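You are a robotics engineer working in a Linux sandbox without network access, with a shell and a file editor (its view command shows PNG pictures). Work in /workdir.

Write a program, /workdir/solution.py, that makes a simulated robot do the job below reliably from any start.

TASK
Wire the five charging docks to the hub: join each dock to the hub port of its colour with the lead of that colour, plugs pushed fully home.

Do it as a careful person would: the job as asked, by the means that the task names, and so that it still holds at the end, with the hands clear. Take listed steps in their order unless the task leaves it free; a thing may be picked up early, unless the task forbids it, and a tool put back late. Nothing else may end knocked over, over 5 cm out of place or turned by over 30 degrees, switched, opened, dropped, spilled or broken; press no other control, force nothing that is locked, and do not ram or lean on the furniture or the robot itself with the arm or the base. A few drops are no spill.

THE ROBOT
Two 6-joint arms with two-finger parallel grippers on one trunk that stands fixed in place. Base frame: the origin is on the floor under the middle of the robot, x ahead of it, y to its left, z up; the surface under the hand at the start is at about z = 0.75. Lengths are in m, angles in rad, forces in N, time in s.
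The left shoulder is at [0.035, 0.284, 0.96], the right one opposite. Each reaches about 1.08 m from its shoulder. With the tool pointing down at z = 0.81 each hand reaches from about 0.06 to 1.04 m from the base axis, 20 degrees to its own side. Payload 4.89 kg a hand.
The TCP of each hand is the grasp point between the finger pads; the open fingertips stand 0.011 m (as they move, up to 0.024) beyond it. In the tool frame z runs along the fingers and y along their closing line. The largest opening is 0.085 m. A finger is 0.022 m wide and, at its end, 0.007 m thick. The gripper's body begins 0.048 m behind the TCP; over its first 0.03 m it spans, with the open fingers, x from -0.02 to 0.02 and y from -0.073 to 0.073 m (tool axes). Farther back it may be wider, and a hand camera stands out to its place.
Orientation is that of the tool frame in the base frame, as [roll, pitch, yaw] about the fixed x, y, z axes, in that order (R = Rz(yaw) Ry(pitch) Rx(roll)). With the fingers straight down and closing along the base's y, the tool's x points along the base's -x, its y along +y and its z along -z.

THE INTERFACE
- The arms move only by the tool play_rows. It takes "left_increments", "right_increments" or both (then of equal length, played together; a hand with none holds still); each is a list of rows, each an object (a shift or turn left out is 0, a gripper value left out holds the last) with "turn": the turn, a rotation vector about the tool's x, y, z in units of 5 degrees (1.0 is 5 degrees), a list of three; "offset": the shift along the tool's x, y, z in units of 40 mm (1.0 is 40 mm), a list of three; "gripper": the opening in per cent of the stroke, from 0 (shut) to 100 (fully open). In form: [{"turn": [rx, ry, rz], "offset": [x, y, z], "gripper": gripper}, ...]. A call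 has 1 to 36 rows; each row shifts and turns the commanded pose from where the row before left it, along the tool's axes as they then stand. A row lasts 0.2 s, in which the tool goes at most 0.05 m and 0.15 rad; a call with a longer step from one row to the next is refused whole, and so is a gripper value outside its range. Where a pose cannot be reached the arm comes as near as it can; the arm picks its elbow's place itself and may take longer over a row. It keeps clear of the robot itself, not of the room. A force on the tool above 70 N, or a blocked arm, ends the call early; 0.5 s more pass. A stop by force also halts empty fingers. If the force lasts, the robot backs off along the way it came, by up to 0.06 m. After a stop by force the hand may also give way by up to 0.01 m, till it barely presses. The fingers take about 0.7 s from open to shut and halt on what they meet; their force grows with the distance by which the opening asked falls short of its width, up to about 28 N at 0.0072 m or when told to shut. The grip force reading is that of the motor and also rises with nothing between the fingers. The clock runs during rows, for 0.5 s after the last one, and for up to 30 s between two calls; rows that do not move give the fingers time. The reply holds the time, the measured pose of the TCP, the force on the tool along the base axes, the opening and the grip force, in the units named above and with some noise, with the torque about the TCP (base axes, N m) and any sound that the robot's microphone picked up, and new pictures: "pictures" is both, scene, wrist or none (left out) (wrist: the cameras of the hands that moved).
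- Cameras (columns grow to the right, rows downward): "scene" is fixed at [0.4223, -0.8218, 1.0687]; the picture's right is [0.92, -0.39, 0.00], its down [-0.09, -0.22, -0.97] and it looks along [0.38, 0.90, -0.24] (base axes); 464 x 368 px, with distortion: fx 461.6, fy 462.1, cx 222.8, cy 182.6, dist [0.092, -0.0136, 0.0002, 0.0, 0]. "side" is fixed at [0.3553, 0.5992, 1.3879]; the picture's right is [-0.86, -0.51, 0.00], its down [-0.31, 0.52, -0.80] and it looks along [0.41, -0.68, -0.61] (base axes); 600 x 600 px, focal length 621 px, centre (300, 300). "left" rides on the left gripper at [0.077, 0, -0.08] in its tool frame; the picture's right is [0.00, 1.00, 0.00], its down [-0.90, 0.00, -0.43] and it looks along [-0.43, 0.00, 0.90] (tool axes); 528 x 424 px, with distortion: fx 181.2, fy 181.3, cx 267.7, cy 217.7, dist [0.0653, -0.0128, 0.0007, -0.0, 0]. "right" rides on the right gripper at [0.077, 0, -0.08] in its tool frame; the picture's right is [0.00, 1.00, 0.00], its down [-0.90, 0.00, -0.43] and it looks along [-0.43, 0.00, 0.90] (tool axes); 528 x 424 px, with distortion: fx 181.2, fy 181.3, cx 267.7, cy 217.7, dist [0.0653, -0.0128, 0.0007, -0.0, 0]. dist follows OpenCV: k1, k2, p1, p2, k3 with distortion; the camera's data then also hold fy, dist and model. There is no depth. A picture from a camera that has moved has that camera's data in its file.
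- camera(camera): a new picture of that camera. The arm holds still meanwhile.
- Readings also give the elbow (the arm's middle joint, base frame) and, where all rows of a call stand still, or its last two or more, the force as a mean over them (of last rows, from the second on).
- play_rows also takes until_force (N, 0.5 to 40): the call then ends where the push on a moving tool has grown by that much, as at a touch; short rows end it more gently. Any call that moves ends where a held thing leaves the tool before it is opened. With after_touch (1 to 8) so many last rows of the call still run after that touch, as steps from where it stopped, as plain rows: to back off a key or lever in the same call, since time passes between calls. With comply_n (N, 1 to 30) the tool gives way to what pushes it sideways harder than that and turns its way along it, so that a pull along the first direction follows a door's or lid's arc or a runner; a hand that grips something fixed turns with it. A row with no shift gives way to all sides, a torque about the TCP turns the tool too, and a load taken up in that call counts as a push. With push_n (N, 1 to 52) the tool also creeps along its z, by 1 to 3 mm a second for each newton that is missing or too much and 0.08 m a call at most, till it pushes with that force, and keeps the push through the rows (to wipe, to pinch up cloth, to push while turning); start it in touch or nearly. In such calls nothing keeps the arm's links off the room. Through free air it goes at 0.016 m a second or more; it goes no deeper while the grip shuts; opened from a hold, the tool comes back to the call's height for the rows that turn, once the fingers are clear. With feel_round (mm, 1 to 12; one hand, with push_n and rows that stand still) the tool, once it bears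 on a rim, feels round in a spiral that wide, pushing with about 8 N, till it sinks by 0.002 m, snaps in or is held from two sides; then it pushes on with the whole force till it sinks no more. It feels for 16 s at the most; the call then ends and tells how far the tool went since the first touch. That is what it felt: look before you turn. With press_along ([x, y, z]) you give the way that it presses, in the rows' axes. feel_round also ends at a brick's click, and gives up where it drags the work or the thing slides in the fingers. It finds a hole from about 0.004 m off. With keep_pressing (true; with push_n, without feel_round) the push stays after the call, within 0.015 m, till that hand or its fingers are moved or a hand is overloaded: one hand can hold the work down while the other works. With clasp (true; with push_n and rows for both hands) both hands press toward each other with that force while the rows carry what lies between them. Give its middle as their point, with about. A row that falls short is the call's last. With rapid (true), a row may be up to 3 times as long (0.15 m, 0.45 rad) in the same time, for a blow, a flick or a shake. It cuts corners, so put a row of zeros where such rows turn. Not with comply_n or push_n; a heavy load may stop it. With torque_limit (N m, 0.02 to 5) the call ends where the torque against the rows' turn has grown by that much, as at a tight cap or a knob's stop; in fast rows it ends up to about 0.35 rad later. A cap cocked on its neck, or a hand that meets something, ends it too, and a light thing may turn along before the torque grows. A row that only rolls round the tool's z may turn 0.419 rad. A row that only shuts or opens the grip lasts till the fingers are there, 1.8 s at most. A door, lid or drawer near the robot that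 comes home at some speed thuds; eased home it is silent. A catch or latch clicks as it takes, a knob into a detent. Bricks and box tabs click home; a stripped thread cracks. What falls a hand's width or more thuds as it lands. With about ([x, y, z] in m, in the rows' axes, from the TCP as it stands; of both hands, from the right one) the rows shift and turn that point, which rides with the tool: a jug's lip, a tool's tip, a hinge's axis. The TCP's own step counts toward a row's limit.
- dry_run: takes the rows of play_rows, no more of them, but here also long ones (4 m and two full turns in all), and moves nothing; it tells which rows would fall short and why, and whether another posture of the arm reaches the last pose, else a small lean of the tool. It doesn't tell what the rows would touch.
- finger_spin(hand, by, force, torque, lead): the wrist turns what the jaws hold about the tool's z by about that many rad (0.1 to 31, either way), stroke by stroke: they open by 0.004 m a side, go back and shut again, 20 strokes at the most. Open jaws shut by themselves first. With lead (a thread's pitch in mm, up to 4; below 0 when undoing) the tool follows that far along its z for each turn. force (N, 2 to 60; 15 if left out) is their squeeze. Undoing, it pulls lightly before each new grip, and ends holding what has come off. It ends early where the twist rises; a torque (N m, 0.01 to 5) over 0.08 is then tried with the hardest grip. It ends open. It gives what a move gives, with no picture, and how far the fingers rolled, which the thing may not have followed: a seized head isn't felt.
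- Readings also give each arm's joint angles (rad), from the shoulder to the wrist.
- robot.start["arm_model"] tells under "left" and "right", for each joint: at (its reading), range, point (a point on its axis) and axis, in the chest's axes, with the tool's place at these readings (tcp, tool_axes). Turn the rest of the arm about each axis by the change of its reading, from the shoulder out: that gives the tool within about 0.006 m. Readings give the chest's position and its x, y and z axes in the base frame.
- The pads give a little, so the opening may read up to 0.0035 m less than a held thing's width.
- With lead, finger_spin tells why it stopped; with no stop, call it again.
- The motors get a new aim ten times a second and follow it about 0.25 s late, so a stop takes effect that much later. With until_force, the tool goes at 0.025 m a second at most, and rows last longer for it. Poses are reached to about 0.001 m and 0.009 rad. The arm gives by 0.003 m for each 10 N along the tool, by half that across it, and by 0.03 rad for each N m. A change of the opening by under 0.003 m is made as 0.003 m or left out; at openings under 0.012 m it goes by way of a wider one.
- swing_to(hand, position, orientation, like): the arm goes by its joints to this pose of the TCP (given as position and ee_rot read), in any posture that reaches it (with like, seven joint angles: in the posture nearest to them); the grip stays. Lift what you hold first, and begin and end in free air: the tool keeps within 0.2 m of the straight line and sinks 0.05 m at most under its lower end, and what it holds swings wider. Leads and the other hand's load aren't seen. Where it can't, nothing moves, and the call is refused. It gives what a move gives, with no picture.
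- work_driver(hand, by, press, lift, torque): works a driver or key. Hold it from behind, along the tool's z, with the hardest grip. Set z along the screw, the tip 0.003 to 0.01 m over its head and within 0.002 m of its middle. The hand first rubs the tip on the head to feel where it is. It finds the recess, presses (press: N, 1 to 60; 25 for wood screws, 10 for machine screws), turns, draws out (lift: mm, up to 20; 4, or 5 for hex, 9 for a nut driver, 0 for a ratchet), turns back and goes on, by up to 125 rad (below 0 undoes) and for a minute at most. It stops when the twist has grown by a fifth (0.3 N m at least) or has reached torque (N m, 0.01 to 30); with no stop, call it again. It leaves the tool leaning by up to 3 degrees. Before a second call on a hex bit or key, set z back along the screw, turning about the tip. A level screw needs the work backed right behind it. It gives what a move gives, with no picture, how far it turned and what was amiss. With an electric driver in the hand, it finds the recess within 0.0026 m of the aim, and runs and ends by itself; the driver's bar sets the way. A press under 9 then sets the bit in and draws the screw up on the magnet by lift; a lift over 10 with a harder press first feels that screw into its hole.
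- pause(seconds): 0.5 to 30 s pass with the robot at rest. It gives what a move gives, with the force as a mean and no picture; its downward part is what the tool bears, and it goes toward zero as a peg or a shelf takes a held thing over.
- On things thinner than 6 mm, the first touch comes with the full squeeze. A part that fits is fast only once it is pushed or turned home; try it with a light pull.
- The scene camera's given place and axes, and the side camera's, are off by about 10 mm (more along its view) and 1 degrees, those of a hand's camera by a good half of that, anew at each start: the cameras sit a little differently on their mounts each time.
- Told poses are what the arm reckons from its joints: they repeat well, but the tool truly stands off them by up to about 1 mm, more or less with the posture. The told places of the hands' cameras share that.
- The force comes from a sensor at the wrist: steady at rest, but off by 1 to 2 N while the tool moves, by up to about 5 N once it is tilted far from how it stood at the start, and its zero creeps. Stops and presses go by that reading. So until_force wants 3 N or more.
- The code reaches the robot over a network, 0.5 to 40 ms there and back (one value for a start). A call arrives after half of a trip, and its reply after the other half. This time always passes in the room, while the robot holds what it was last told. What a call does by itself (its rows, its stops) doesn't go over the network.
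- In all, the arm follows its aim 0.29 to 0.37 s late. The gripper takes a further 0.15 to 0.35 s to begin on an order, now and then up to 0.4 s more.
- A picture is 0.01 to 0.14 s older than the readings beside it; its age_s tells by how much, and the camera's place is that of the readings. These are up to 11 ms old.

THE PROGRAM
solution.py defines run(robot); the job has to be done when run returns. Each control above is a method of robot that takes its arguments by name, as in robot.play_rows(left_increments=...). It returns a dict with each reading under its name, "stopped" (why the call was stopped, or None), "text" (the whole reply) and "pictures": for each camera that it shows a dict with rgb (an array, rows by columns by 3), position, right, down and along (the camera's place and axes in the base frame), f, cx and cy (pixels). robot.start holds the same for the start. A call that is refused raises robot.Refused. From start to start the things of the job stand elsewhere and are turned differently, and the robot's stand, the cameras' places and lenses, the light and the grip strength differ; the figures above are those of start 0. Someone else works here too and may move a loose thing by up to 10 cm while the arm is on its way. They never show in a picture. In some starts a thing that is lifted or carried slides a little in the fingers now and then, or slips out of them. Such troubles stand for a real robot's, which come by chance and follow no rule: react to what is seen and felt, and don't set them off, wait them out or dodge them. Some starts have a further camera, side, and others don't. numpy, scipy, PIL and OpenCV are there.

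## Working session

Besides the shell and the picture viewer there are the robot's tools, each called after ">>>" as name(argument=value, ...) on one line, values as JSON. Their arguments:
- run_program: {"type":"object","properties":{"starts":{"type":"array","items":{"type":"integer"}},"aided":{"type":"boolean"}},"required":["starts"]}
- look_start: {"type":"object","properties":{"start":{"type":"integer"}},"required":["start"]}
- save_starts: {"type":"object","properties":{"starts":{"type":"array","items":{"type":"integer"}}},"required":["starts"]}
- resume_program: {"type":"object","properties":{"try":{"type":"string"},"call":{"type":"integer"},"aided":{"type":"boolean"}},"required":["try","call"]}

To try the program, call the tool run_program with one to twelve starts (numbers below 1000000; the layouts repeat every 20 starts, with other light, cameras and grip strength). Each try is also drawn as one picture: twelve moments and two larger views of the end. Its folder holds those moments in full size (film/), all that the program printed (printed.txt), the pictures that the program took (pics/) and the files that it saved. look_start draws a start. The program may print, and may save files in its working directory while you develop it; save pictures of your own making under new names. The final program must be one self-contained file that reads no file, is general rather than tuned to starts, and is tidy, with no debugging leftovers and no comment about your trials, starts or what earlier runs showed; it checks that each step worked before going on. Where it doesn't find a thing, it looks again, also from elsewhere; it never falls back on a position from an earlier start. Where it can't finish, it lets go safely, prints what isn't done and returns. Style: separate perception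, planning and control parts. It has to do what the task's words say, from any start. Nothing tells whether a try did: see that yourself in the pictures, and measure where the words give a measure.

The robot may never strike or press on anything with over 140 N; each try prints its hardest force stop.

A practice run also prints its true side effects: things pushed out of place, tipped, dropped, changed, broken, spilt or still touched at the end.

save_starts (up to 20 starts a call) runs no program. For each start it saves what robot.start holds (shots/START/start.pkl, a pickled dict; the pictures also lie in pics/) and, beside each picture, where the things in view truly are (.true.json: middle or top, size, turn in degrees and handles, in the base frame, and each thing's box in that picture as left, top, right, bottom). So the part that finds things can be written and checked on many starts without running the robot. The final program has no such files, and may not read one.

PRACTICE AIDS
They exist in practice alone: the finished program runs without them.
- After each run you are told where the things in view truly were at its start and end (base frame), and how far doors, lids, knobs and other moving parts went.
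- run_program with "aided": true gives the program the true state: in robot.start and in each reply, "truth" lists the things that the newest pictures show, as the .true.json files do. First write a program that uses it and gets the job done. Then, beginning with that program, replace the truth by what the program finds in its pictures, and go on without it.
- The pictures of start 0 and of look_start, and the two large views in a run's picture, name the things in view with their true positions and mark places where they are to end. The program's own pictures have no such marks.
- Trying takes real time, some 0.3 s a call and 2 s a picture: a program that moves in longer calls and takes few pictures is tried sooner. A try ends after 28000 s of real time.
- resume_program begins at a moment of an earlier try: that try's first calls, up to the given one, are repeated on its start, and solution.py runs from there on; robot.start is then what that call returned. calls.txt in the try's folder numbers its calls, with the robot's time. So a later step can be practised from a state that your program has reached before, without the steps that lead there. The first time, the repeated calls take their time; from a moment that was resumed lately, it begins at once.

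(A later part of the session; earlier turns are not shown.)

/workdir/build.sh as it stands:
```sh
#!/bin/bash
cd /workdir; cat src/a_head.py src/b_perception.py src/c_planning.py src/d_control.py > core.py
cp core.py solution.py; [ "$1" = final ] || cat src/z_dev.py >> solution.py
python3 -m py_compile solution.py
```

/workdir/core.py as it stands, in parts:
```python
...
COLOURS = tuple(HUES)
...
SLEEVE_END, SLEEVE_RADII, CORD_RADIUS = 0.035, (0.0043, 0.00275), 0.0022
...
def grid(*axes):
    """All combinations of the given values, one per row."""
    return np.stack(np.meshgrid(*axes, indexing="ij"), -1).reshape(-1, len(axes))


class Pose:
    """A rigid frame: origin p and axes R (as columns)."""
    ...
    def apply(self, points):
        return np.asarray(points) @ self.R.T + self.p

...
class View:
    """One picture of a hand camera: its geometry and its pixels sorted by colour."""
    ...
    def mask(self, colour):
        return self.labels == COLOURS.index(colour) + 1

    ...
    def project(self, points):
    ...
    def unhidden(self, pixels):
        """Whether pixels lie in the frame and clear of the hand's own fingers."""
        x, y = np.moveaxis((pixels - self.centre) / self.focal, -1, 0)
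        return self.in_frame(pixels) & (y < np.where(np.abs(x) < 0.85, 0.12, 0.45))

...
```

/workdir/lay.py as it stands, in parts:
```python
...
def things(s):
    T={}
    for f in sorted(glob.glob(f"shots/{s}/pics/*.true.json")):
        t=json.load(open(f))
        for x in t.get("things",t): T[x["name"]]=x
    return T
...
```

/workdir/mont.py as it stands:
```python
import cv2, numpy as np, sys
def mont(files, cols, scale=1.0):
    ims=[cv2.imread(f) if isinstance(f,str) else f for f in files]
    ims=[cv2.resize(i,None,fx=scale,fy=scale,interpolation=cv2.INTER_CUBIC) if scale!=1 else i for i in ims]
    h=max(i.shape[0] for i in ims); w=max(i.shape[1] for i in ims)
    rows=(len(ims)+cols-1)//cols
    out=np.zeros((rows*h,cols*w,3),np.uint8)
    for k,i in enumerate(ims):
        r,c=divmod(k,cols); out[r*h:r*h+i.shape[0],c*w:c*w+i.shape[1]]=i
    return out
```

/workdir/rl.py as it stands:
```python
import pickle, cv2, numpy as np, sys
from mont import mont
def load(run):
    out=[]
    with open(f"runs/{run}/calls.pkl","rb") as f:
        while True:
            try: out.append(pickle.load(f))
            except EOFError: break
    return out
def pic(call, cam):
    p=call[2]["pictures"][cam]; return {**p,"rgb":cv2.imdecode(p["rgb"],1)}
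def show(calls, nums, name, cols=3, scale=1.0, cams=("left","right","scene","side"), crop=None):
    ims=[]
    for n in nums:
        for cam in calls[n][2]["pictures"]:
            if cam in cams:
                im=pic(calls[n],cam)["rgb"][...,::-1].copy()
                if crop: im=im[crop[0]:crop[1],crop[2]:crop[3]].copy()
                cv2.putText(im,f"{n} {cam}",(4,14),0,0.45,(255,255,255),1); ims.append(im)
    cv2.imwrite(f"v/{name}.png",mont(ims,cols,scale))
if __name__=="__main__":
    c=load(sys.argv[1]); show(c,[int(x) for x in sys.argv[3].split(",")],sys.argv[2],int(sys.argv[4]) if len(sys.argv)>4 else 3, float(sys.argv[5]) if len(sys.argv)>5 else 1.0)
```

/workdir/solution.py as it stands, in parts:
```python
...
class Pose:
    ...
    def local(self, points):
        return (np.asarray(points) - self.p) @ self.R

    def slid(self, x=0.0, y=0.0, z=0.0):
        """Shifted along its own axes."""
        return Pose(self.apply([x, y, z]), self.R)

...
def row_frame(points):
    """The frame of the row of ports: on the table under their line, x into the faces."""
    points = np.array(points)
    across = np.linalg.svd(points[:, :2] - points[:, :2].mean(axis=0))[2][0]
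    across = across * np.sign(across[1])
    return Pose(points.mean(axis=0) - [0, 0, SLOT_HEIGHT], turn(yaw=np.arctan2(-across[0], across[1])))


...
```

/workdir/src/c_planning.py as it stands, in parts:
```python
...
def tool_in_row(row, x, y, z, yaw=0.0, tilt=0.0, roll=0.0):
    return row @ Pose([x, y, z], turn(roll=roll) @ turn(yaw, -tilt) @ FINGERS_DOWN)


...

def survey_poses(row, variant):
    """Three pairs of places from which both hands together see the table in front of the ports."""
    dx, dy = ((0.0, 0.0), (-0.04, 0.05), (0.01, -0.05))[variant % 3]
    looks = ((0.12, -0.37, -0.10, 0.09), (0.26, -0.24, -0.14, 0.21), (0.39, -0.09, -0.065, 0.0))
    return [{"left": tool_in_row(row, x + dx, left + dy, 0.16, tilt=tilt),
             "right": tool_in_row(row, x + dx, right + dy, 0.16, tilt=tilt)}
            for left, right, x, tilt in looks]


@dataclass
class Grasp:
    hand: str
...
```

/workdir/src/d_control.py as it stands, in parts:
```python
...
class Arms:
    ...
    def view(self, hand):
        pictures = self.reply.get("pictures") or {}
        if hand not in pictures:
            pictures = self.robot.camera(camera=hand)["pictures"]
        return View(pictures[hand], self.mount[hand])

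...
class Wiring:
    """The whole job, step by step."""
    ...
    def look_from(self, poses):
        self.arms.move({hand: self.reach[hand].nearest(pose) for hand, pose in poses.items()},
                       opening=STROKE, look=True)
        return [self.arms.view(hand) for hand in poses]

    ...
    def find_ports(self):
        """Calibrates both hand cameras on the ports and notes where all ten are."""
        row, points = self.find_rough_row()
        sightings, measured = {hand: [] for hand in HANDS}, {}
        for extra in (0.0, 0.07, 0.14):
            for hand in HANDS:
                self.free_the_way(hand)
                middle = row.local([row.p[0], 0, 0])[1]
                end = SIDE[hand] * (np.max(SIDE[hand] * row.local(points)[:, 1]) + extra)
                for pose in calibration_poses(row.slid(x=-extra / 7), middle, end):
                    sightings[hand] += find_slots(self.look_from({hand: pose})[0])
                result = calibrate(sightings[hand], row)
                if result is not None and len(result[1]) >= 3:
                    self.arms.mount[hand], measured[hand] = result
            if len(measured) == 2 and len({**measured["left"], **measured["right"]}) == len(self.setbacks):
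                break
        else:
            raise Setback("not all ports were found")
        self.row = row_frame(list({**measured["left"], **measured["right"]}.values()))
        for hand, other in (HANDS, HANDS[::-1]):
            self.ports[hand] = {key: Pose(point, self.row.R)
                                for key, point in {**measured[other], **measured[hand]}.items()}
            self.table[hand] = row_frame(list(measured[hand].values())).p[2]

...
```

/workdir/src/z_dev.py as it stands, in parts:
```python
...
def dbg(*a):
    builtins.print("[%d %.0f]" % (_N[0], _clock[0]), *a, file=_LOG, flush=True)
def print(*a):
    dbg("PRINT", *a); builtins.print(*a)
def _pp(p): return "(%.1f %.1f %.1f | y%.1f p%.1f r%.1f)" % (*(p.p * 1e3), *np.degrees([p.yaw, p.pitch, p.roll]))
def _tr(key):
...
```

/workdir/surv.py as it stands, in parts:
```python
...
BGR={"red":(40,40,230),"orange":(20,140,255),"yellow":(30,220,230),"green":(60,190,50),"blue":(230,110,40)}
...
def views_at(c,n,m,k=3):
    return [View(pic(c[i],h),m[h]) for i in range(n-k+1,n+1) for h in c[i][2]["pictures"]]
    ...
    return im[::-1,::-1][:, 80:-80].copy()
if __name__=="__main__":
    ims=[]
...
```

View /workdir/v/a.png

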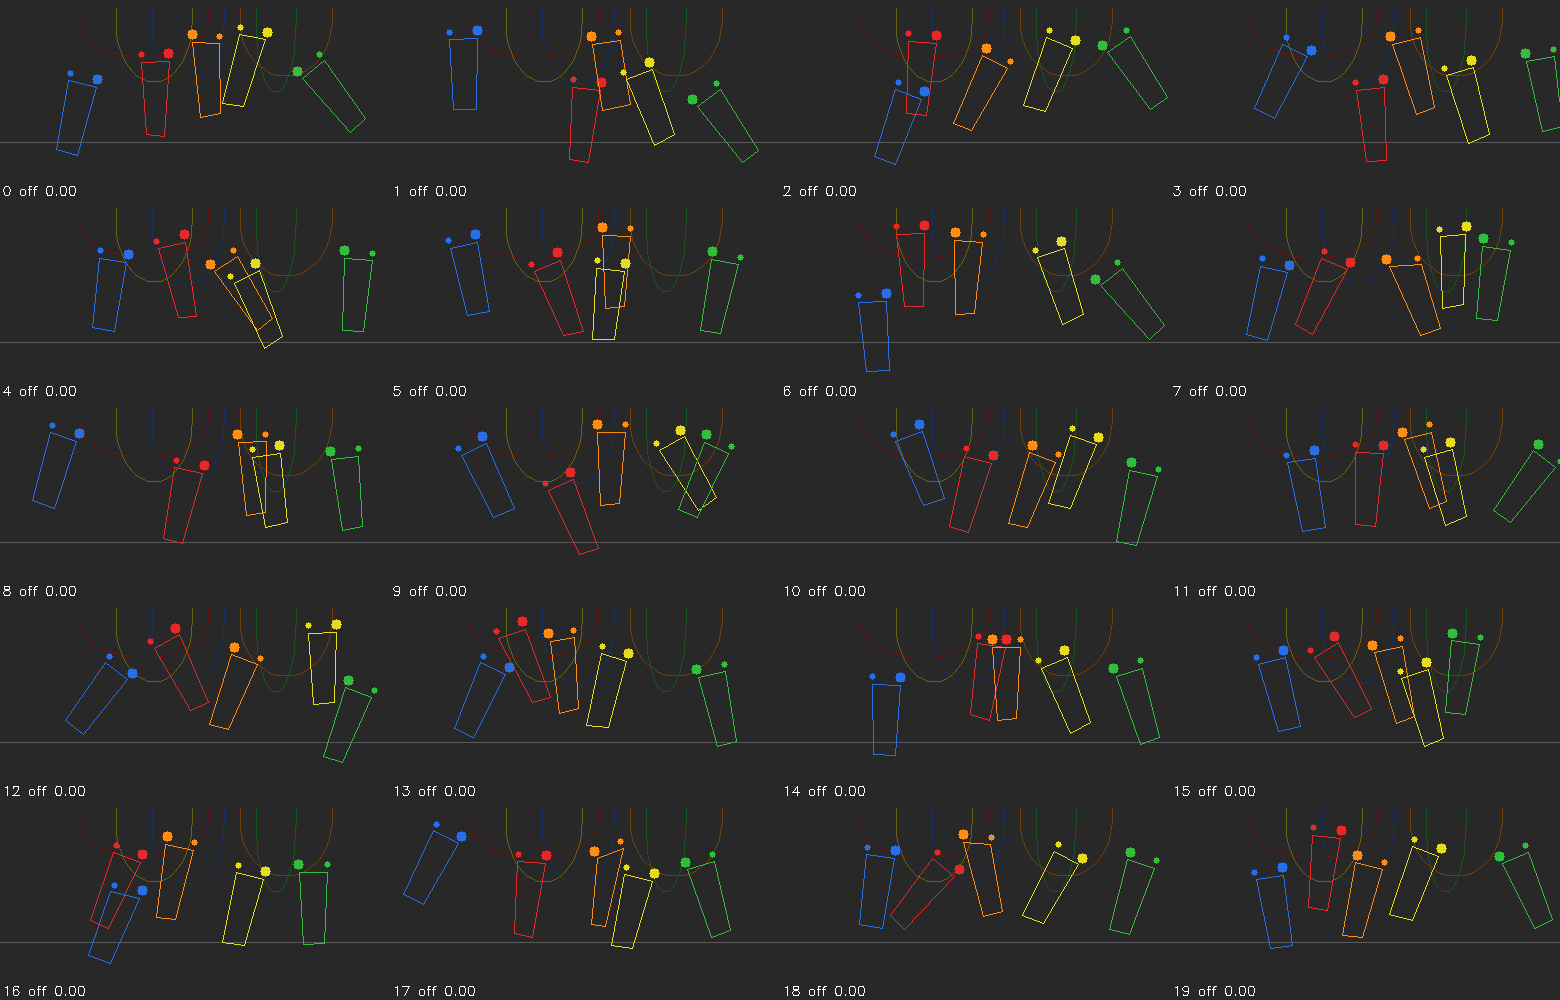

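```bash
cd /workdir && python3 - <<'E'
from lay import *
import pickle
for s in range(20):
    T=things(s)
    low=[(k.split()[0],c) for k,v in T.items() if "lead" in k for c in v["corners"] if c[0]<0.56]
    w=[v["centre"][1] for k,v in T.items() if "watch" in k]
    print(s,w,low)
st=pickle.load(open("shots/0/start.pkl","rb")); print(np.round(st["arm_model"]["left"]["range"],2).tolist(),np.round(st["arm_model"]["right"]["range"],2).tolist())
fs=[f for s in (6,16) for f in (f"shots/{s}/pics/000_left.png",f"shots/{s}/pics/000_scene.png")]
cv2.imwrite("v/a.png",mont(fs,4,0.75))
E
```

```text
0 [-0.355] [('blue', [0.546, 0.335, 0.751]), ('blue', [0.531, 0.28, 0.75])]
1 [] [('red', [0.522, 0.027, 0.748]), ('red', [0.515, -0.022, 0.747]), ('yellow', [0.557, -0.186, 0.752]), ('green', [0.514, -0.405, 0.745]), ('green', [0.545, -0.445, 0.75])]
2 [-0.265] [('blue', [0.53, 0.238, 0.746]), ('blue', [0.509, 0.186, 0.741])]
3 [] [('red', [0.517, -0.017, 0.747]), ('red', [0.519, -0.067, 0.747])]
4 [0.225] [('yellow', [0.55, -0.187, 0.753])]
5 [-0.355] []
6 [0.275] [('blue', [0.491, 0.258, 0.733]), ('blue', [0.493, 0.202, 0.733])]
7 [-0.405] []
8 [] []
9 [-0.265] [('red', [0.533, 0.001, 0.75]), ('red', [0.55, -0.046, 0.751])]
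10 [-0.455] [('green', [0.557, -0.417, 0.752])]
11 [-0.365] []
12 [] [('green', [0.53, -0.333, 0.748]), ('green', [0.514, -0.381, 0.746])]
13 [] [('green', [0.553, -0.343, 0.752])]
14 [-0.405] [('blue', [0.534, 0.242, 0.75]), ('blue', [0.531, 0.186, 0.749])]
15 [] [('yellow', [0.554, -0.16, 0.752])]
16 [] [('blue', [0.531, 0.254, 0.745]), ('blue', [0.511, 0.2, 0.742]), ('yellow', [0.556, -0.137, 0.752]), ('green', [0.558, -0.284, 0.752])]
17 [] [('yellow', [0.557, -0.079, 0.752]), ('yellow', [0.549, -0.131, 0.751])]
18 [-0.315] []
19 [0.185] [('blue', [0.549, 0.225, 0.751]), ('blue', [0.557, 0.168, 0.752])]
[[-2.97, 2.97], [-1.66, 1.95], [0.0, 0.0], [0.03, 2.86], [-1.15, 4.76], [-2.97, 2.97], [-3.05, 3.05]] [[-2.97, 2.97], [-1.66, 1.95], [0.0, 0.0], [0.03, 2.86], [-1.15, 4.76], [-2.97, 2.97], [-3.05, 3.05]]
```

View /workdir/v/a.png

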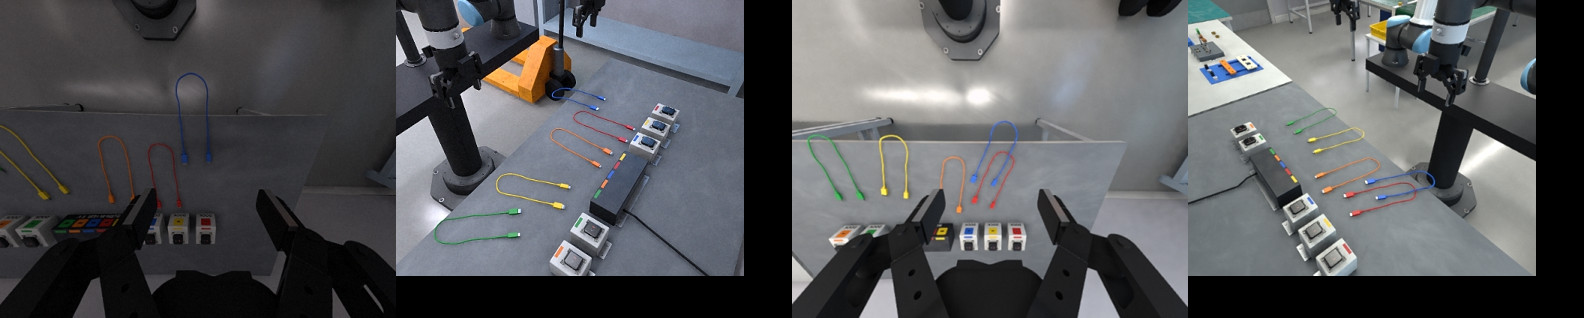

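```bash
cd /workdir && python3 - <<'E'
import re
s=open("src/c_planning.py").read()
a=s.index("def survey_poses"); b=s.index("@dataclass\nclass Grasp")
s=s[:a]+'''def survey_poses(row, variant):
    """Pairs of places from which both hands together see the table in front of the ports."""
    dx, dy = ((0.0, 0.0), (-0.03, 0.05), (0.01, -0.05))[variant % 3]
    looks = ((0.07, -0.41, -0.10, 0.09), (0.21, -0.28, -0.14, 0.21), (0.35, -0.13, -0.065, 0.0),
             (0.31, -0.14, -0.23, 0.0), (0.09, -0.36, -0.25, 0.0))
    return [{"left": tool_in_row(row, x + dx, left + dy, 0.16, tilt=tilt),
             "right": tool_in_row(row, x + dx, right + dy, 0.16, tilt=tilt)}
            for left, right, x, tilt in looks]


'''+s[b:]
open("src/c_planning.py","w").write(s)
s=open("src/d_control.py").read()
s=s.replace('''        self.row = row_frame(list({**measured["left"], **measured["right"]}.values()))
''','''        row = row_frame(list({**measured["left"], **measured["right"]}.values()))
        self.row = row.slid(y=row.local([0, 0, 0])[1])
''')
open("src/d_control.py","w").write(s)
s=open("src/z_dev.py").read()
s=s.replace('''def print(*a):
    dbg("PRINT", *a); builtins.print(*a)''','''def print(*a):
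    dbg("PRINT", *a)
    if str(a[0]).startswith(("Done", "Not done")): builtins.print(*a)''')
open("src/z_dev.py","w").write(s)
E
./build.sh && cat >> solution.py <<'E'

def _run(robot):
    w = Wiring(robot); w.find_ports()
    for poses in survey_poses(w.row, 0): w.look_from(poses)
    pickle.dump(dict(mount=w.arms.mount, row=(w.row.p, w.row.R), table=w.table, ports={h: {k: p.p for k, p in v.items()} for h, v in w.ports.items()}), open("state.pkl", "wb"))
E
```

```text
(no output)
```

>>> run_program(starts=[1,2,4,5,9,11,14,16], aided=true)

```text
start 1: the program ran to its end; ended at 77 s after 35 calls; force stops 0; side effects: none; picture: runs/007_start1/film.png
truly, at the start (base frame, m): blue charging lead middle [0.72, 0.289, 0.752]; wide blue plug middle [0.843, 0.256, 0.754], turned -89.0 degrees; small blue plug middle [0.84, 0.326, 0.754], turned -89.0 degrees; red charging lead middle [0.597, -0.007, 0.751]; wide red plug middle [0.715, -0.053, 0.754], turned -96.0 degrees; small red plug middle [0.721, 0.017, 0.754], turned -96.0 degrees; orange charging lead middle [0.715, -0.081, 0.754]; wide orange plug middle [0.828, -0.028, 0.754], turned -81.0 degrees; small orange plug middle [0.838, -0.097, 0.754], turned -81.0 degrees; yellow charging lead middle [0.638, -0.183, 0.752]; wide yellow plug middle [0.765, -0.174, 0.754], turned -70.0 degrees; small yellow plug middle [0.739, -0.108, 0.754], turned -70.0 degrees; green charging lead middle [0.592, -0.381, 0.751]; wide green plug middle [0.672, -0.282, 0.754], turned -55.0 degrees; small green plug middle [0.711, -0.34, 0.754], turned -55.0 degrees
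truly, at the end (base frame, m): blue charging lead middle [0.72, 0.289, 0.752]; wide blue plug middle [0.843, 0.256, 0.754], turned -89.0 degrees; small blue plug middle [0.84, 0.326, 0.754], turned -89.0 degrees; red charging lead middle [0.597, -0.007, 0.751]; wide red plug middle [0.715, -0.053, 0.754], turned -96.0 degrees; small red plug middle [0.721, 0.017, 0.754], turned -96.0 degrees; orange charging lead middle [0.715, -0.081, 0.754]; wide orange plug middle [0.828, -0.028, 0.754], turned -81.0 degrees; small orange plug middle [0.838, -0.097, 0.754], turned -81.0 degrees; yellow charging lead middle [0.638, -0.183, 0.752]; wide yellow plug middle [0.765, -0.174, 0.754], turned -70.0 degrees; small yellow plug middle [0.739, -0.108, 0.754], turned -70.0 degrees; green charging lead middle [0.592, -0.381, 0.751]; wide green plug middle [0.672, -0.282, 0.754], turned -55.0 degrees; small green plug middle [0.711, -0.34, 0.754], turned -55.0 degrees; docked smartwatch middle [0.948, -0.355, 0.814], turned -90.0 degrees

start 2: the program ran to its end; ended at 74 s after 35 calls; force stops 0; side effects: none; picture: runs/007_start2/film.png
truly, at the start (base frame, m): blue charging lead middle [0.589, 0.188, 0.75]; wide blue plug middle [0.691, 0.115, 0.755], turned -110.0 degrees; small blue plug middle [0.715, 0.18, 0.754], turned -109.0 degrees; red charging lead middle [0.712, 0.127, 0.752]; wide red plug middle [0.832, 0.084, 0.754], turned -94.0 degrees; small red plug middle [0.836, 0.154, 0.754], turned -94.0 degrees; orange charging lead middle [0.674, -0.016, 0.752]; wide orange plug middle [0.799, -0.04, 0.754], turned -117.0 degrees; small orange plug middle [0.766, -0.102, 0.754], turned -117.0 degrees; yellow charging lead middle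 [0.719, -0.186, 0.752]; wide yellow plug middle [0.819, -0.264, 0.754], turned -112.0 degrees; small yellow plug middle [0.844, -0.198, 0.754], turned -112.0 degrees; green charging lead middle [0.726, -0.43, 0.752]; wide green plug middle [0.807, -0.332, 0.754], turned -56.0 degrees; small green plug middle [0.845, -0.391, 0.754], turned -56.0 degrees; docked smartwatch middle [0.948, -0.265, 0.814], turned -90.0 degrees
truly, at the end (base frame, m): blue charging lead middle [0.589, 0.188, 0.75]; wide blue plug middle [0.691, 0.115, 0.755], turned -110.0 degrees; small blue plug middle [0.715, 0.18, 0.754], turned -109.0 degrees; red charging lead middle [0.712, 0.127, 0.752]; wide red plug middle [0.832, 0.084, 0.754], turned -94.0 degrees; small red plug middle [0.836, 0.154, 0.754], turned -94.0 degrees; orange charging lead middle [0.674, -0.016, 0.752]; wide orange plug middle [0.799, -0.04, 0.754], turned -117.0 degrees; small orange plug middle [0.766, -0.102, 0.754], turned -117.0 degrees; yellow charging lead middle [0.719, -0.186, 0.752]; wide yellow plug middle [0.819, -0.264, 0.754], turned -112.0 degrees; small yellow plug middle [0.844, -0.198, 0.754], turned -112.0 degrees; green charging lead middle [0.726, -0.43, 0.752]; wide green plug middle [0.807, -0.332, 0.754], turned -56.0 degrees; small green plug middle [0.845, -0.391, 0.754], turned -56.0 degrees; docked smartwatch middle [0.948, 0.095, 0.814], turned -90.0 degrees

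start 4: the program ran to its end; ended at 77 s after 35 calls; force stops 0; side effects: none; picture: runs/007_start4/film.png
truly, at the start (base frame, m): blue charging lead middle [0.669, 0.207, 0.752]; wide blue plug middle [0.785, 0.155, 0.754], turned -98.0 degrees; small blue plug middle [0.794, 0.224, 0.754], turned -98.0 degrees; red charging lead middle [0.707, 0.022, 0.752]; wide red plug middle [0.834, 0.015, 0.754], turned -77.0 degrees; small red plug middle [0.817, 0.083, 0.754], turned -77.0 degrees; orange charging lead middle [0.674, -0.144, 0.752]; wide orange plug middle [0.758, -0.05, 0.754], turned -58.0 degrees; small orange plug middle [0.795, -0.109, 0.754], turned -58.0 degrees; yellow charging lead middle [0.633, -0.181, 0.753]; wide yellow plug middle [0.761, -0.164, 0.754], turned -65.0 degrees; small yellow plug middle [0.728, -0.102, 0.754], turned -62.0 degrees; green charging lead middle [0.669, -0.413, 0.752]; wide green plug middle [0.793, -0.386, 0.754], turned -94.0 degrees; small green plug middle [0.787, -0.456, 0.754], turned -94.0 degrees; docked smartwatch middle [0.948, 0.225, 0.814], turned -90.0 degrees
truly, at the end (base frame, m): blue charging lead middle [0.669, 0.207, 0.752]; wide blue plug middle [0.785, 0.155, 0.754], turned -98.0 degrees; small blue plug middle [0.794, 0.224, 0.754], turned -98.0 degrees; red charging lead middle [0.707, 0.022, 0.752]; wide red plug middle [0.834, 0.015, 0.754], turned -77.0 degrees; small red plug middle [0.817, 0.083, 0.754], turned -77.0 degrees; orange charging lead middle [0.674, -0.144, 0.752]; wide orange plug middle [0.758, -0.05, 0.754], turned -58.0 degrees; small orange plug middle [0.795, -0.109, 0.754], turned -58.0 degrees; yellow charging lead middle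 [0.633, -0.181, 0.753]; wide yellow plug middle [0.761, -0.164, 0.754], turned -65.0 degrees; small yellow plug middle [0.728, -0.102, 0.754], turned -62.0 degrees; green charging lead middle [0.669, -0.413, 0.752]; wide green plug middle [0.793, -0.386, 0.754], turned -94.0 degrees; small green plug middle [0.787, -0.456, 0.754], turned -94.0 degrees; docked smartwatch middle [0.948, 0.045, 0.814], turned -90.0 degrees

start 5: the program ran to its end; ended at 77 s after 35 calls; force stops 0; side effects: none; picture: runs/007_start5/film.png
truly, at the start (base frame, m): blue charging lead middle [0.707, 0.27, 0.752]; wide blue plug middle [0.834, 0.261, 0.754], turned -78.0 degrees; small blue plug middle [0.818, 0.329, 0.754], turned -78.0 degrees; red charging lead middle [0.661, 0.042, 0.752]; wide red plug middle [0.788, 0.057, 0.754], turned -67.0 degrees; small red plug middle [0.76, 0.121, 0.754], turned -67.0 degrees; orange charging lead middle [0.729, -0.089, 0.752]; wide orange plug middle [0.852, -0.057, 0.754], turned -91.0 degrees; small orange plug middle [0.849, -0.127, 0.754], turned -91.0 degrees; yellow charging lead middle [0.644, -0.064, 0.753]; wide yellow plug middle [0.761, -0.114, 0.754], turned -97.0 degrees; small yellow plug middle [0.768, -0.044, 0.754], turned -97.0 degrees; green charging lead middle [0.665, -0.342, 0.752]; wide green plug middle [0.792, -0.331, 0.754], turned -101.0 degrees; small green plug middle [0.777, -0.4, 0.754], turned -101.0 degrees; docked smartwatch middle [0.948, -0.355, 0.814], turned -90.0 degrees
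truly, at the end (base frame, m): blue charging lead middle [0.707, 0.27, 0.752]; wide blue plug middle [0.834, 0.261, 0.754], turned -78.0 degrees; small blue plug middle [0.818, 0.329, 0.754], turned -78.0 degrees; red charging lead middle [0.661, 0.042, 0.752]; wide red plug middle [0.788, 0.057, 0.754], turned -67.0 degrees; small red plug middle [0.76, 0.121, 0.754], turned -67.0 degrees; orange charging lead middle [0.729, -0.089, 0.752]; wide orange plug middle [0.852, -0.057, 0.754], turned -91.0 degrees; small orange plug middle [0.849, -0.127, 0.754], turned -91.0 degrees; yellow charging lead middle [0.644, -0.064, 0.753]; wide yellow plug middle [0.761, -0.114, 0.754], turned -97.0 degrees; small yellow plug middle [0.768, -0.044, 0.754], turned -97.0 degrees; green charging lead middle [0.665, -0.342, 0.752]; wide green plug middle [0.792, -0.331, 0.754], turned -101.0 degrees; small green plug middle [0.777, -0.4, 0.754], turned -101.0 degrees; docked smartwatch middle [0.948, 0.095, 0.814], turned -90.0 degrees

start 9: the program ran to its end; ended at 76 s after 35 calls; force stops 0; side effects: none; picture: runs/007_start9/film.png
truly, at the start (base frame, m): blue charging lead middle [0.704, 0.223, 0.752]; wide blue plug middle [0.83, 0.243, 0.754], turned -65.0 degrees; small blue plug middle [0.799, 0.305, 0.754], turned -65.0 degrees; red charging lead middle [0.614, 0.007, 0.752]; wide red plug middle [0.74, 0.024, 0.754], turned -67.0 degrees; small red plug middle [0.712, 0.087, 0.754], turned -67.0 degrees; orange charging lead middle [0.738, -0.076, 0.752]; wide orange plug middle [0.86, -0.043, 0.754], turned -91.0 degrees; small orange plug middle [0.858, -0.113, 0.754], turned -91.0 degrees; yellow charging lead middle [0.722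, -0.281, 0.753]; wide yellow plug middle [0.845, -0.252, 0.754], turned -60.0 degrees; small yellow plug middle [0.81, -0.19, 0.754], turned -63.0 degrees; green charging lead middle [0.706, -0.302, 0.753]; wide green plug middle [0.833, -0.317, 0.755], turned -108.0 degrees; small green plug middle [0.803, -0.379, 0.754], turned -113.0 degrees; docked smartwatch middle [0.948, -0.265, 0.814], turned -90.0 degrees
truly, at the end (base frame, m): blue charging lead middle [0.704, 0.223, 0.752]; wide blue plug middle [0.83, 0.243, 0.754], turned -65.0 degrees; small blue plug middle [0.799, 0.305, 0.754], turned -65.0 degrees; red charging lead middle [0.614, 0.007, 0.752]; wide red plug middle [0.74, 0.024, 0.754], turned -67.0 degrees; small red plug middle [0.712, 0.087, 0.754], turned -67.0 degrees; orange charging lead middle [0.738, -0.076, 0.752]; wide orange plug middle [0.86, -0.043, 0.754], turned -91.0 degrees; small orange plug middle [0.858, -0.113, 0.754], turned -91.0 degrees; yellow charging lead middle [0.722, -0.281, 0.753]; wide yellow plug middle [0.845, -0.252, 0.754], turned -60.0 degrees; small yellow plug middle [0.81, -0.19, 0.754], turned -63.0 degrees; green charging lead middle [0.706, -0.302, 0.753]; wide green plug middle [0.833, -0.317, 0.755], turned -108.0 degrees; small green plug middle [0.803, -0.379, 0.754], turned -113.0 degrees; docked smartwatch middle [0.948, 0.095, 0.814], turned -90.0 degrees

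start 11: the program ran to its end; ended at 79 s after 35 calls; force stops 0; side effects: none; picture: runs/007_start11/film.png
truly, at the start (base frame, m): blue charging lead middle [0.669, 0.129, 0.752]; wide blue plug middle [0.795, 0.115, 0.754], turned -80.0 degrees; small blue plug middle [0.782, 0.184, 0.754], turned -80.0 degrees; red charging lead middle [0.685, -0.019, 0.752]; wide red plug middle [0.806, -0.059, 0.754], turned -92.0 degrees; small red plug middle [0.808, 0.011, 0.754], turned -92.0 degrees; orange charging lead middle [0.732, -0.173, 0.752]; wide orange plug middle [0.84, -0.106, 0.754], turned -74.0 degrees; small orange plug middle [0.858, -0.174, 0.754], turned -74.0 degrees; yellow charging lead middle [0.687, -0.22, 0.753]; wide yellow plug middle [0.815, -0.226, 0.754], turned -77.0 degrees; small yellow plug middle [0.796, -0.158, 0.754], turned -77.0 degrees; green charging lead middle [0.69, -0.4, 0.752]; wide green plug middle [0.809, -0.445, 0.754], turned -126.0 degrees; small green plug middle [0.766, -0.5, 0.754], turned -126.0 degrees; docked smartwatch middle [0.948, -0.365, 0.814], turned -90.0 degrees
truly, at the end (base frame, m): blue charging lead middle [0.669, 0.129, 0.752]; wide blue plug middle [0.795, 0.115, 0.754], turned -80.0 degrees; small blue plug middle [0.782, 0.184, 0.754], turned -80.0 degrees; red charging lead middle [0.685, -0.019, 0.752]; wide red plug middle [0.806, -0.059, 0.754], turned -92.0 degrees; small red plug middle [0.808, 0.011, 0.754], turned -92.0 degrees; orange charging lead middle [0.732, -0.173, 0.752]; wide orange plug middle [0.84, -0.106, 0.754], turned -74.0 degrees; small orange plug middle [0.858, -0.174, 0.754], turned -74.0 degrees; yellow charging lead middle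 [0.687, -0.22, 0.753]; wide yellow plug middle [0.815, -0.226, 0.754], turned -77.0 degrees; small yellow plug middle [0.796, -0.158, 0.754], turned -77.0 degrees; green charging lead middle [0.69, -0.4, 0.752]; wide green plug middle [0.809, -0.445, 0.754], turned -126.0 degrees; small green plug middle [0.766, -0.5, 0.754], turned -126.0 degrees; docked smartwatch middle [0.948, 0.085, 0.814], turned -90.0 degrees

start 14: the program ran to its end; ended at 74 s after 35 calls; force stops 0; side effects: none; picture: runs/007_start14/film.png
truly, at the start (base frame, m): blue charging lead middle [0.606, 0.212, 0.752]; wide blue plug middle [0.727, 0.173, 0.754], turned -92.0 degrees; small blue plug middle [0.728, 0.243, 0.754], turned -92.0 degrees; red charging lead middle [0.704, -0.041, 0.752]; wide red plug middle [0.821, -0.091, 0.754], turned -97.0 degrees; small red plug middle [0.829, -0.021, 0.754], turned -97.0 degrees; orange charging lead middle [0.7, -0.09, 0.753]; wide orange plug middle [0.822, -0.055, 0.754], turned -90.0 degrees; small orange plug middle [0.821, -0.125, 0.754], turned -90.0 degrees; yellow charging lead middle [0.668, -0.248, 0.752]; wide yellow plug middle [0.794, -0.236, 0.754], turned -69.0 degrees; small yellow plug middle [0.768, -0.171, 0.754], turned -69.0 degrees; green charging lead middle [0.642, -0.428, 0.752]; wide green plug middle [0.749, -0.359, 0.754], turned -73.0 degrees; small green plug middle [0.768, -0.427, 0.754], turned -73.0 degrees; docked smartwatch middle [0.948, -0.405, 0.814], turned -90.0 degrees
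truly, at the end (base frame, m): blue charging lead middle [0.606, 0.212, 0.752]; wide blue plug middle [0.727, 0.173, 0.754], turned -92.0 degrees; small blue plug middle [0.728, 0.243, 0.754], turned -92.0 degrees; red charging lead middle [0.704, -0.041, 0.752]; wide red plug middle [0.821, -0.091, 0.754], turned -97.0 degrees; small red plug middle [0.829, -0.021, 0.754], turned -97.0 degrees; orange charging lead middle [0.7, -0.09, 0.753]; wide orange plug middle [0.822, -0.055, 0.754], turned -90.0 degrees; small orange plug middle [0.821, -0.125, 0.754], turned -90.0 degrees; yellow charging lead middle [0.668, -0.248, 0.752]; wide yellow plug middle [0.794, -0.236, 0.754], turned -69.0 degrees; small yellow plug middle [0.768, -0.171, 0.754], turned -69.0 degrees; green charging lead middle [0.642, -0.428, 0.752]; wide green plug middle [0.749, -0.359, 0.754], turned -73.0 degrees; small green plug middle [0.768, -0.427, 0.754], turned -73.0 degrees; docked smartwatch middle [0.948, 0.045, 0.814], turned -90.0 degrees

start 16: the program ran to its end; ended at 74 s after 35 calls; force stops 0; side effects: none; picture: runs/007_start16/film.png
truly, at the start (base frame, m): blue charging lead middle [0.589, 0.201, 0.75]; wide blue plug middle [0.694, 0.119, 0.754], turned -113.0 degrees; small blue plug middle [0.707, 0.19, 0.754], turned -118.0 degrees; red charging lead middle [0.682, 0.196, 0.752]; wide red plug middle [0.783, 0.118, 0.754], turned -111.0 degrees; small red plug middle [0.807, 0.184, 0.754], turned -111.0 degrees; orange charging lead middle [0.701, 0.047, 0.752]; wide orange plug middle [0.828, 0.057, 0.754], turned -101.0 degrees; small orange plug middle [0.813, -0.011, 0.754], turned -101.0 degrees; yellow charging lead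 middle [0.631, -0.124, 0.752]; wide yellow plug middle [0.741, -0.188, 0.754], turned -104.0 degrees; small yellow plug middle [0.757, -0.12, 0.754], turned -104.0 degrees; green charging lead middle [0.637, -0.309, 0.752]; wide green plug middle [0.758, -0.272, 0.754], turned -89.0 degrees; small green plug middle [0.758, -0.343, 0.754], turned -89.0 degrees
truly, at the end (base frame, m): blue charging lead middle [0.589, 0.201, 0.75]; wide blue plug middle [0.694, 0.119, 0.754], turned -113.0 degrees; small blue plug middle [0.707, 0.19, 0.754], turned -118.0 degrees; red charging lead middle [0.682, 0.196, 0.752]; wide red plug middle [0.783, 0.118, 0.754], turned -111.0 degrees; small red plug middle [0.807, 0.184, 0.754], turned -111.0 degrees; orange charging lead middle [0.701, 0.047, 0.752]; wide orange plug middle [0.828, 0.057, 0.754], turned -101.0 degrees; small orange plug middle [0.813, -0.011, 0.754], turned -101.0 degrees; yellow charging lead middle [0.631, -0.124, 0.752]; wide yellow plug middle [0.741, -0.188, 0.754], turned -104.0 degrees; small yellow plug middle [0.757, -0.12, 0.754], turned -104.0 degrees; green charging lead middle [0.637, -0.309, 0.752]; wide green plug middle [0.758, -0.272, 0.754], turned -89.0 degrees; small green plug middle [0.758, -0.343, 0.754], turned -89.0 degrees; docked smartwatch middle [0.948, 0.095, 0.814], turned -90.0 degrees
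```

```bash
cd /workdir && cat > tr.py <<'E'
import time, pickle
from surv import *
STEP=0.005
def ridge(view, colour):
    if not hasattr(view,"_r"): view._r={}
    if colour not in view._r:
        own=view.mask(colour).astype(np.float32)
        r=0.85*cv2.GaussianBlur(own,(0,0),1.1)+0.3*cv2.GaussianBlur(own,(0,0),3.5)
        others=cv2.GaussianBlur(((view.labels>0)&(own==0)).astype(np.float32),(0,0),0.8)
        view._r[colour]=r+0.45*others
    return view._r[colour]
def support(views, colour, points):
    total,seen=np.zeros((2,)+points.shape[:-1])
    for v in views:
        px=v.project(points); vis=v.unhidden(px)
        if vis.any():
            total+=vis*ndimage.map_coordinates(ridge(v,colour),[px[...,1],px[...,0]],order=1,mode="nearest"); seen+=vis
    return total/np.maximum(seen,2)
FAN=grid(np.radians([-21,-14,-7,0,7,14,21]),np.radians([-14,-9,-4.5,0,4.5,9,14]),[-0.6,-0.35,-0.15,0,0.15,0.35,0.6])
def follow(views,colour,point,yaw,table,limit):
    pts=[]; slope=0; k=np.arange(6)
    while len(pts)*STEP<limit:
        yaws=yaw+FAN[:,:1]+FAN[:,1:2]*k
        steps=np.stack([np.cos(yaws),np.sin(yaws),FAN[:,2:]+0*k],-1); steps*=STEP/np.linalg.norm(steps,axis=-1,keepdims=True)
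        arcs=point+np.cumsum(steps,axis=1)
        near=[v for v in views if v.unhidden(v.project(arcs[len(arcs)//2])).any()]
        s=support(near,colour,arcs)
        score=s@np.array([1.3,1.2,1.1,1,.8,.6])/6-0.15*FAN[:,0]**2-0.3*FAN[:,1]**2-0.15*(FAN[:,2]-slope)**2-0.6*np.abs(arcs[:,:,2]-table-CORD_RADIUS).mean(1)
        b=score.argmax()
        if s[b].max()<0.55: break
        pts.append(arcs[b,0]); point=arcs[b,0]; yaw=yaws[b,0]+FAN[b,1]/2; slope=FAN[b,2]
    return pts
def trace(views,colour,row):
    cells=row.apply(grid(np.arange(-0.32,-0.03,0.002),np.arange(-0.6,0.6,0.002),[CORD_RADIUS+0.0005]))
    s=support(views,colour,cells); seeds=cells[np.argsort(-s)[:1500:5]]
    yaws=np.radians(np.arange(0,180,6)); line=np.arange(-0.03,0.031,0.0075)
    pts=seeds[:,None,None]+line[None,None,:,None]*np.stack([np.cos(yaws),np.sin(yaws),0*yaws],-1)[None,:,None]
    sc=support(views,colour,pts).mean(-1); i,j=np.unravel_index(sc.argmax(),sc.shape)
    a=follow(views,colour,seeds[i],yaws[j],row.p[2],0.5); b=follow(views,colour,seeds[i],yaws[j]+np.pi,row.p[2],0.5)
    return np.array(a[::-1]+[seeds[i]]+b)
def drawc(cords,title=""):
    im=np.full((280,640,3),40,np.uint8); P=lambda p:(int(300-p[1]*600),int((0.91-p[0])*600))
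    for c,pts in cords.items():
        for p in pts: cv2.circle(im,P(p),max(1,int((p[2]-0.748)*110+1)),BGR[c],-1 if p[2]>0.749 else 1)
    cv2.putText(im,title,(2,275),0,0.45,(255,255,255)); return im
def bench7(s):
    run=f"007_start{s}"; c=load(run); st=pickle.load(open(f"runs/{run}/state.pkl","rb"))
    return views_at(c,len(c)-1,st["mount"],5),Pose(*st["row"]),st,c
if __name__=="__main__":
    ims=[]
    for s in (1,2,4,5,9,11,14,16):
        V,row,st,c=bench7(s); t=time.time()
        cords={col:trace(V,col,row) for col in COLOURS}
        print(s,{k:len(v)*5 for k,v in cords.items()},round(time.time()-t,1)); ims.append(drawc(cords,str(s)))
    cv2.imwrite("v/a.png",mont(ims,2))
E
python3 tr.py
```

```text
1 {'red': 495, 'orange': 540, 'yellow': 500, 'green': 145, 'blue': 530} 1.5
2 {'red': 510, 'orange': 515, 'yellow': 530, 'green': 545, 'blue': 515} 1.6
4 {'red': 540, 'orange': 505, 'yellow': 520, 'green': 310, 'blue': 540} 1.5
5 {'red': 545, 'orange': 540, 'yellow': 605, 'green': 525, 'blue': 530} 1.5
9 {'red': 495, 'orange': 505, 'yellow': 500, 'green': 515, 'blue': 530} 1.5
11 {'red': 520, 'orange': 505, 'yellow': 510, 'green': 615, 'blue': 520} 1.5
14 {'red': 575, 'orange': 520, 'yellow': 510, 'green': 95, 'blue': 500} 1.4
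16 {'red': 505, 'orange': 500, 'yellow': 495, 'green': 205, 'blue': 495} 1.4
```

View /workdir/v/a.png

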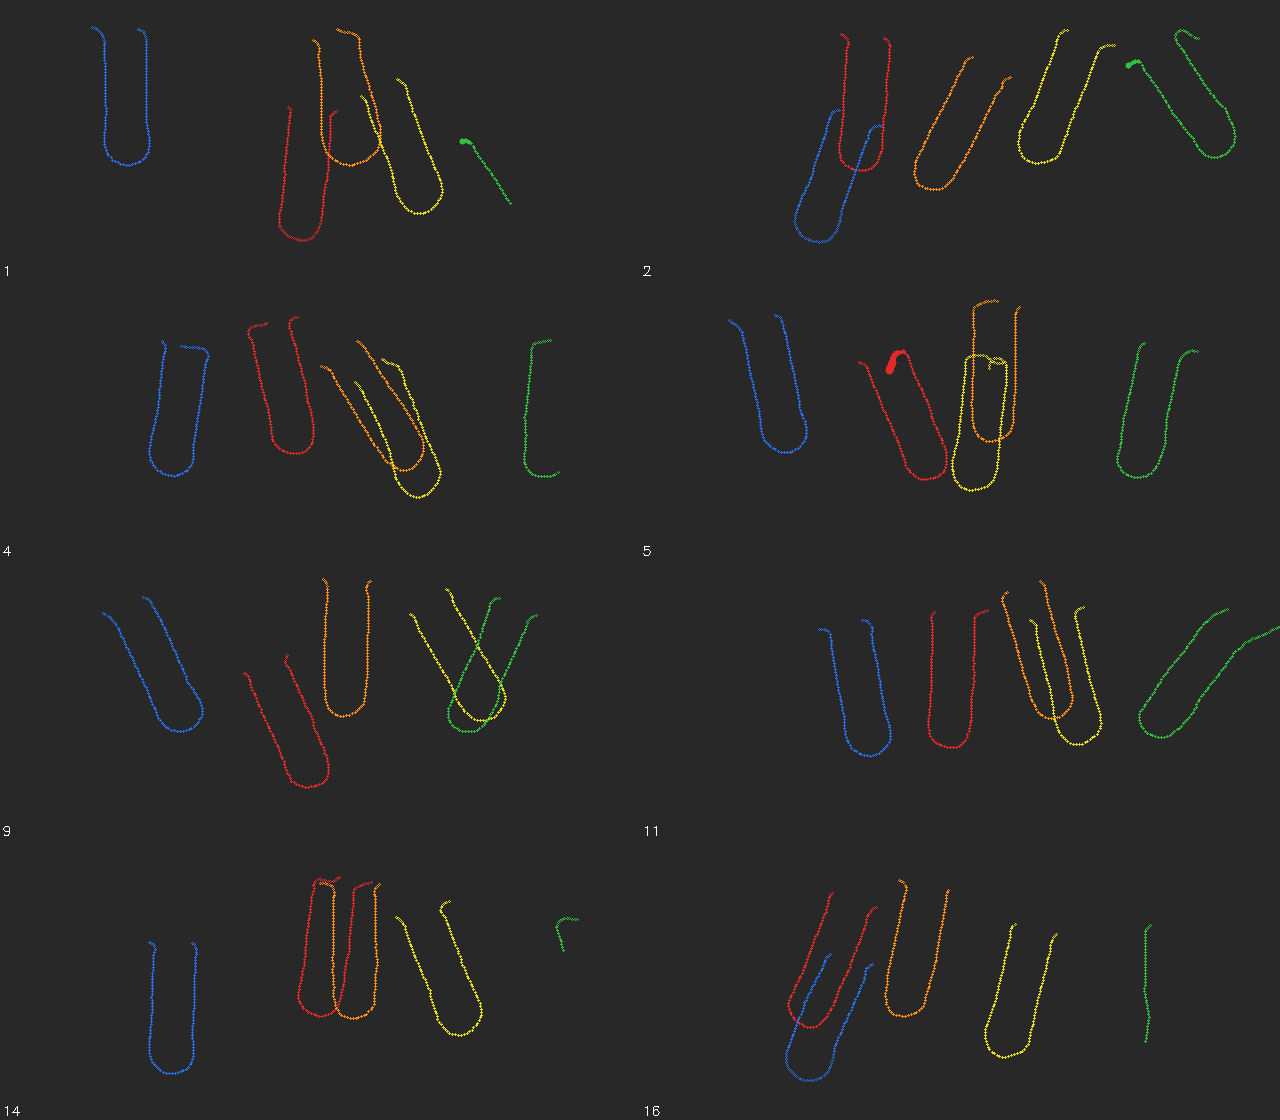

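```bash
cd /workdir && python3 - <<'E'
from tr import *
ims=[]
for s,idx in ((1,(31,35)),(14,(31,35)),(16,(31,35))):
    V,row,st,c=bench7(s)
    for n in idx:
        p=pic(c[n],"right"); v=View(p); im=p["rgb"][...,::-1].copy(); m=v.mask("green")
        ims.append(im[:260]); 
        if n==35: ims.append((np.dstack([m*255]*3)).astype(np.uint8)[:260])
cv2.imwrite("v/a.png",mont(ims,3,0.9))
E
```

```text
(no output)
```

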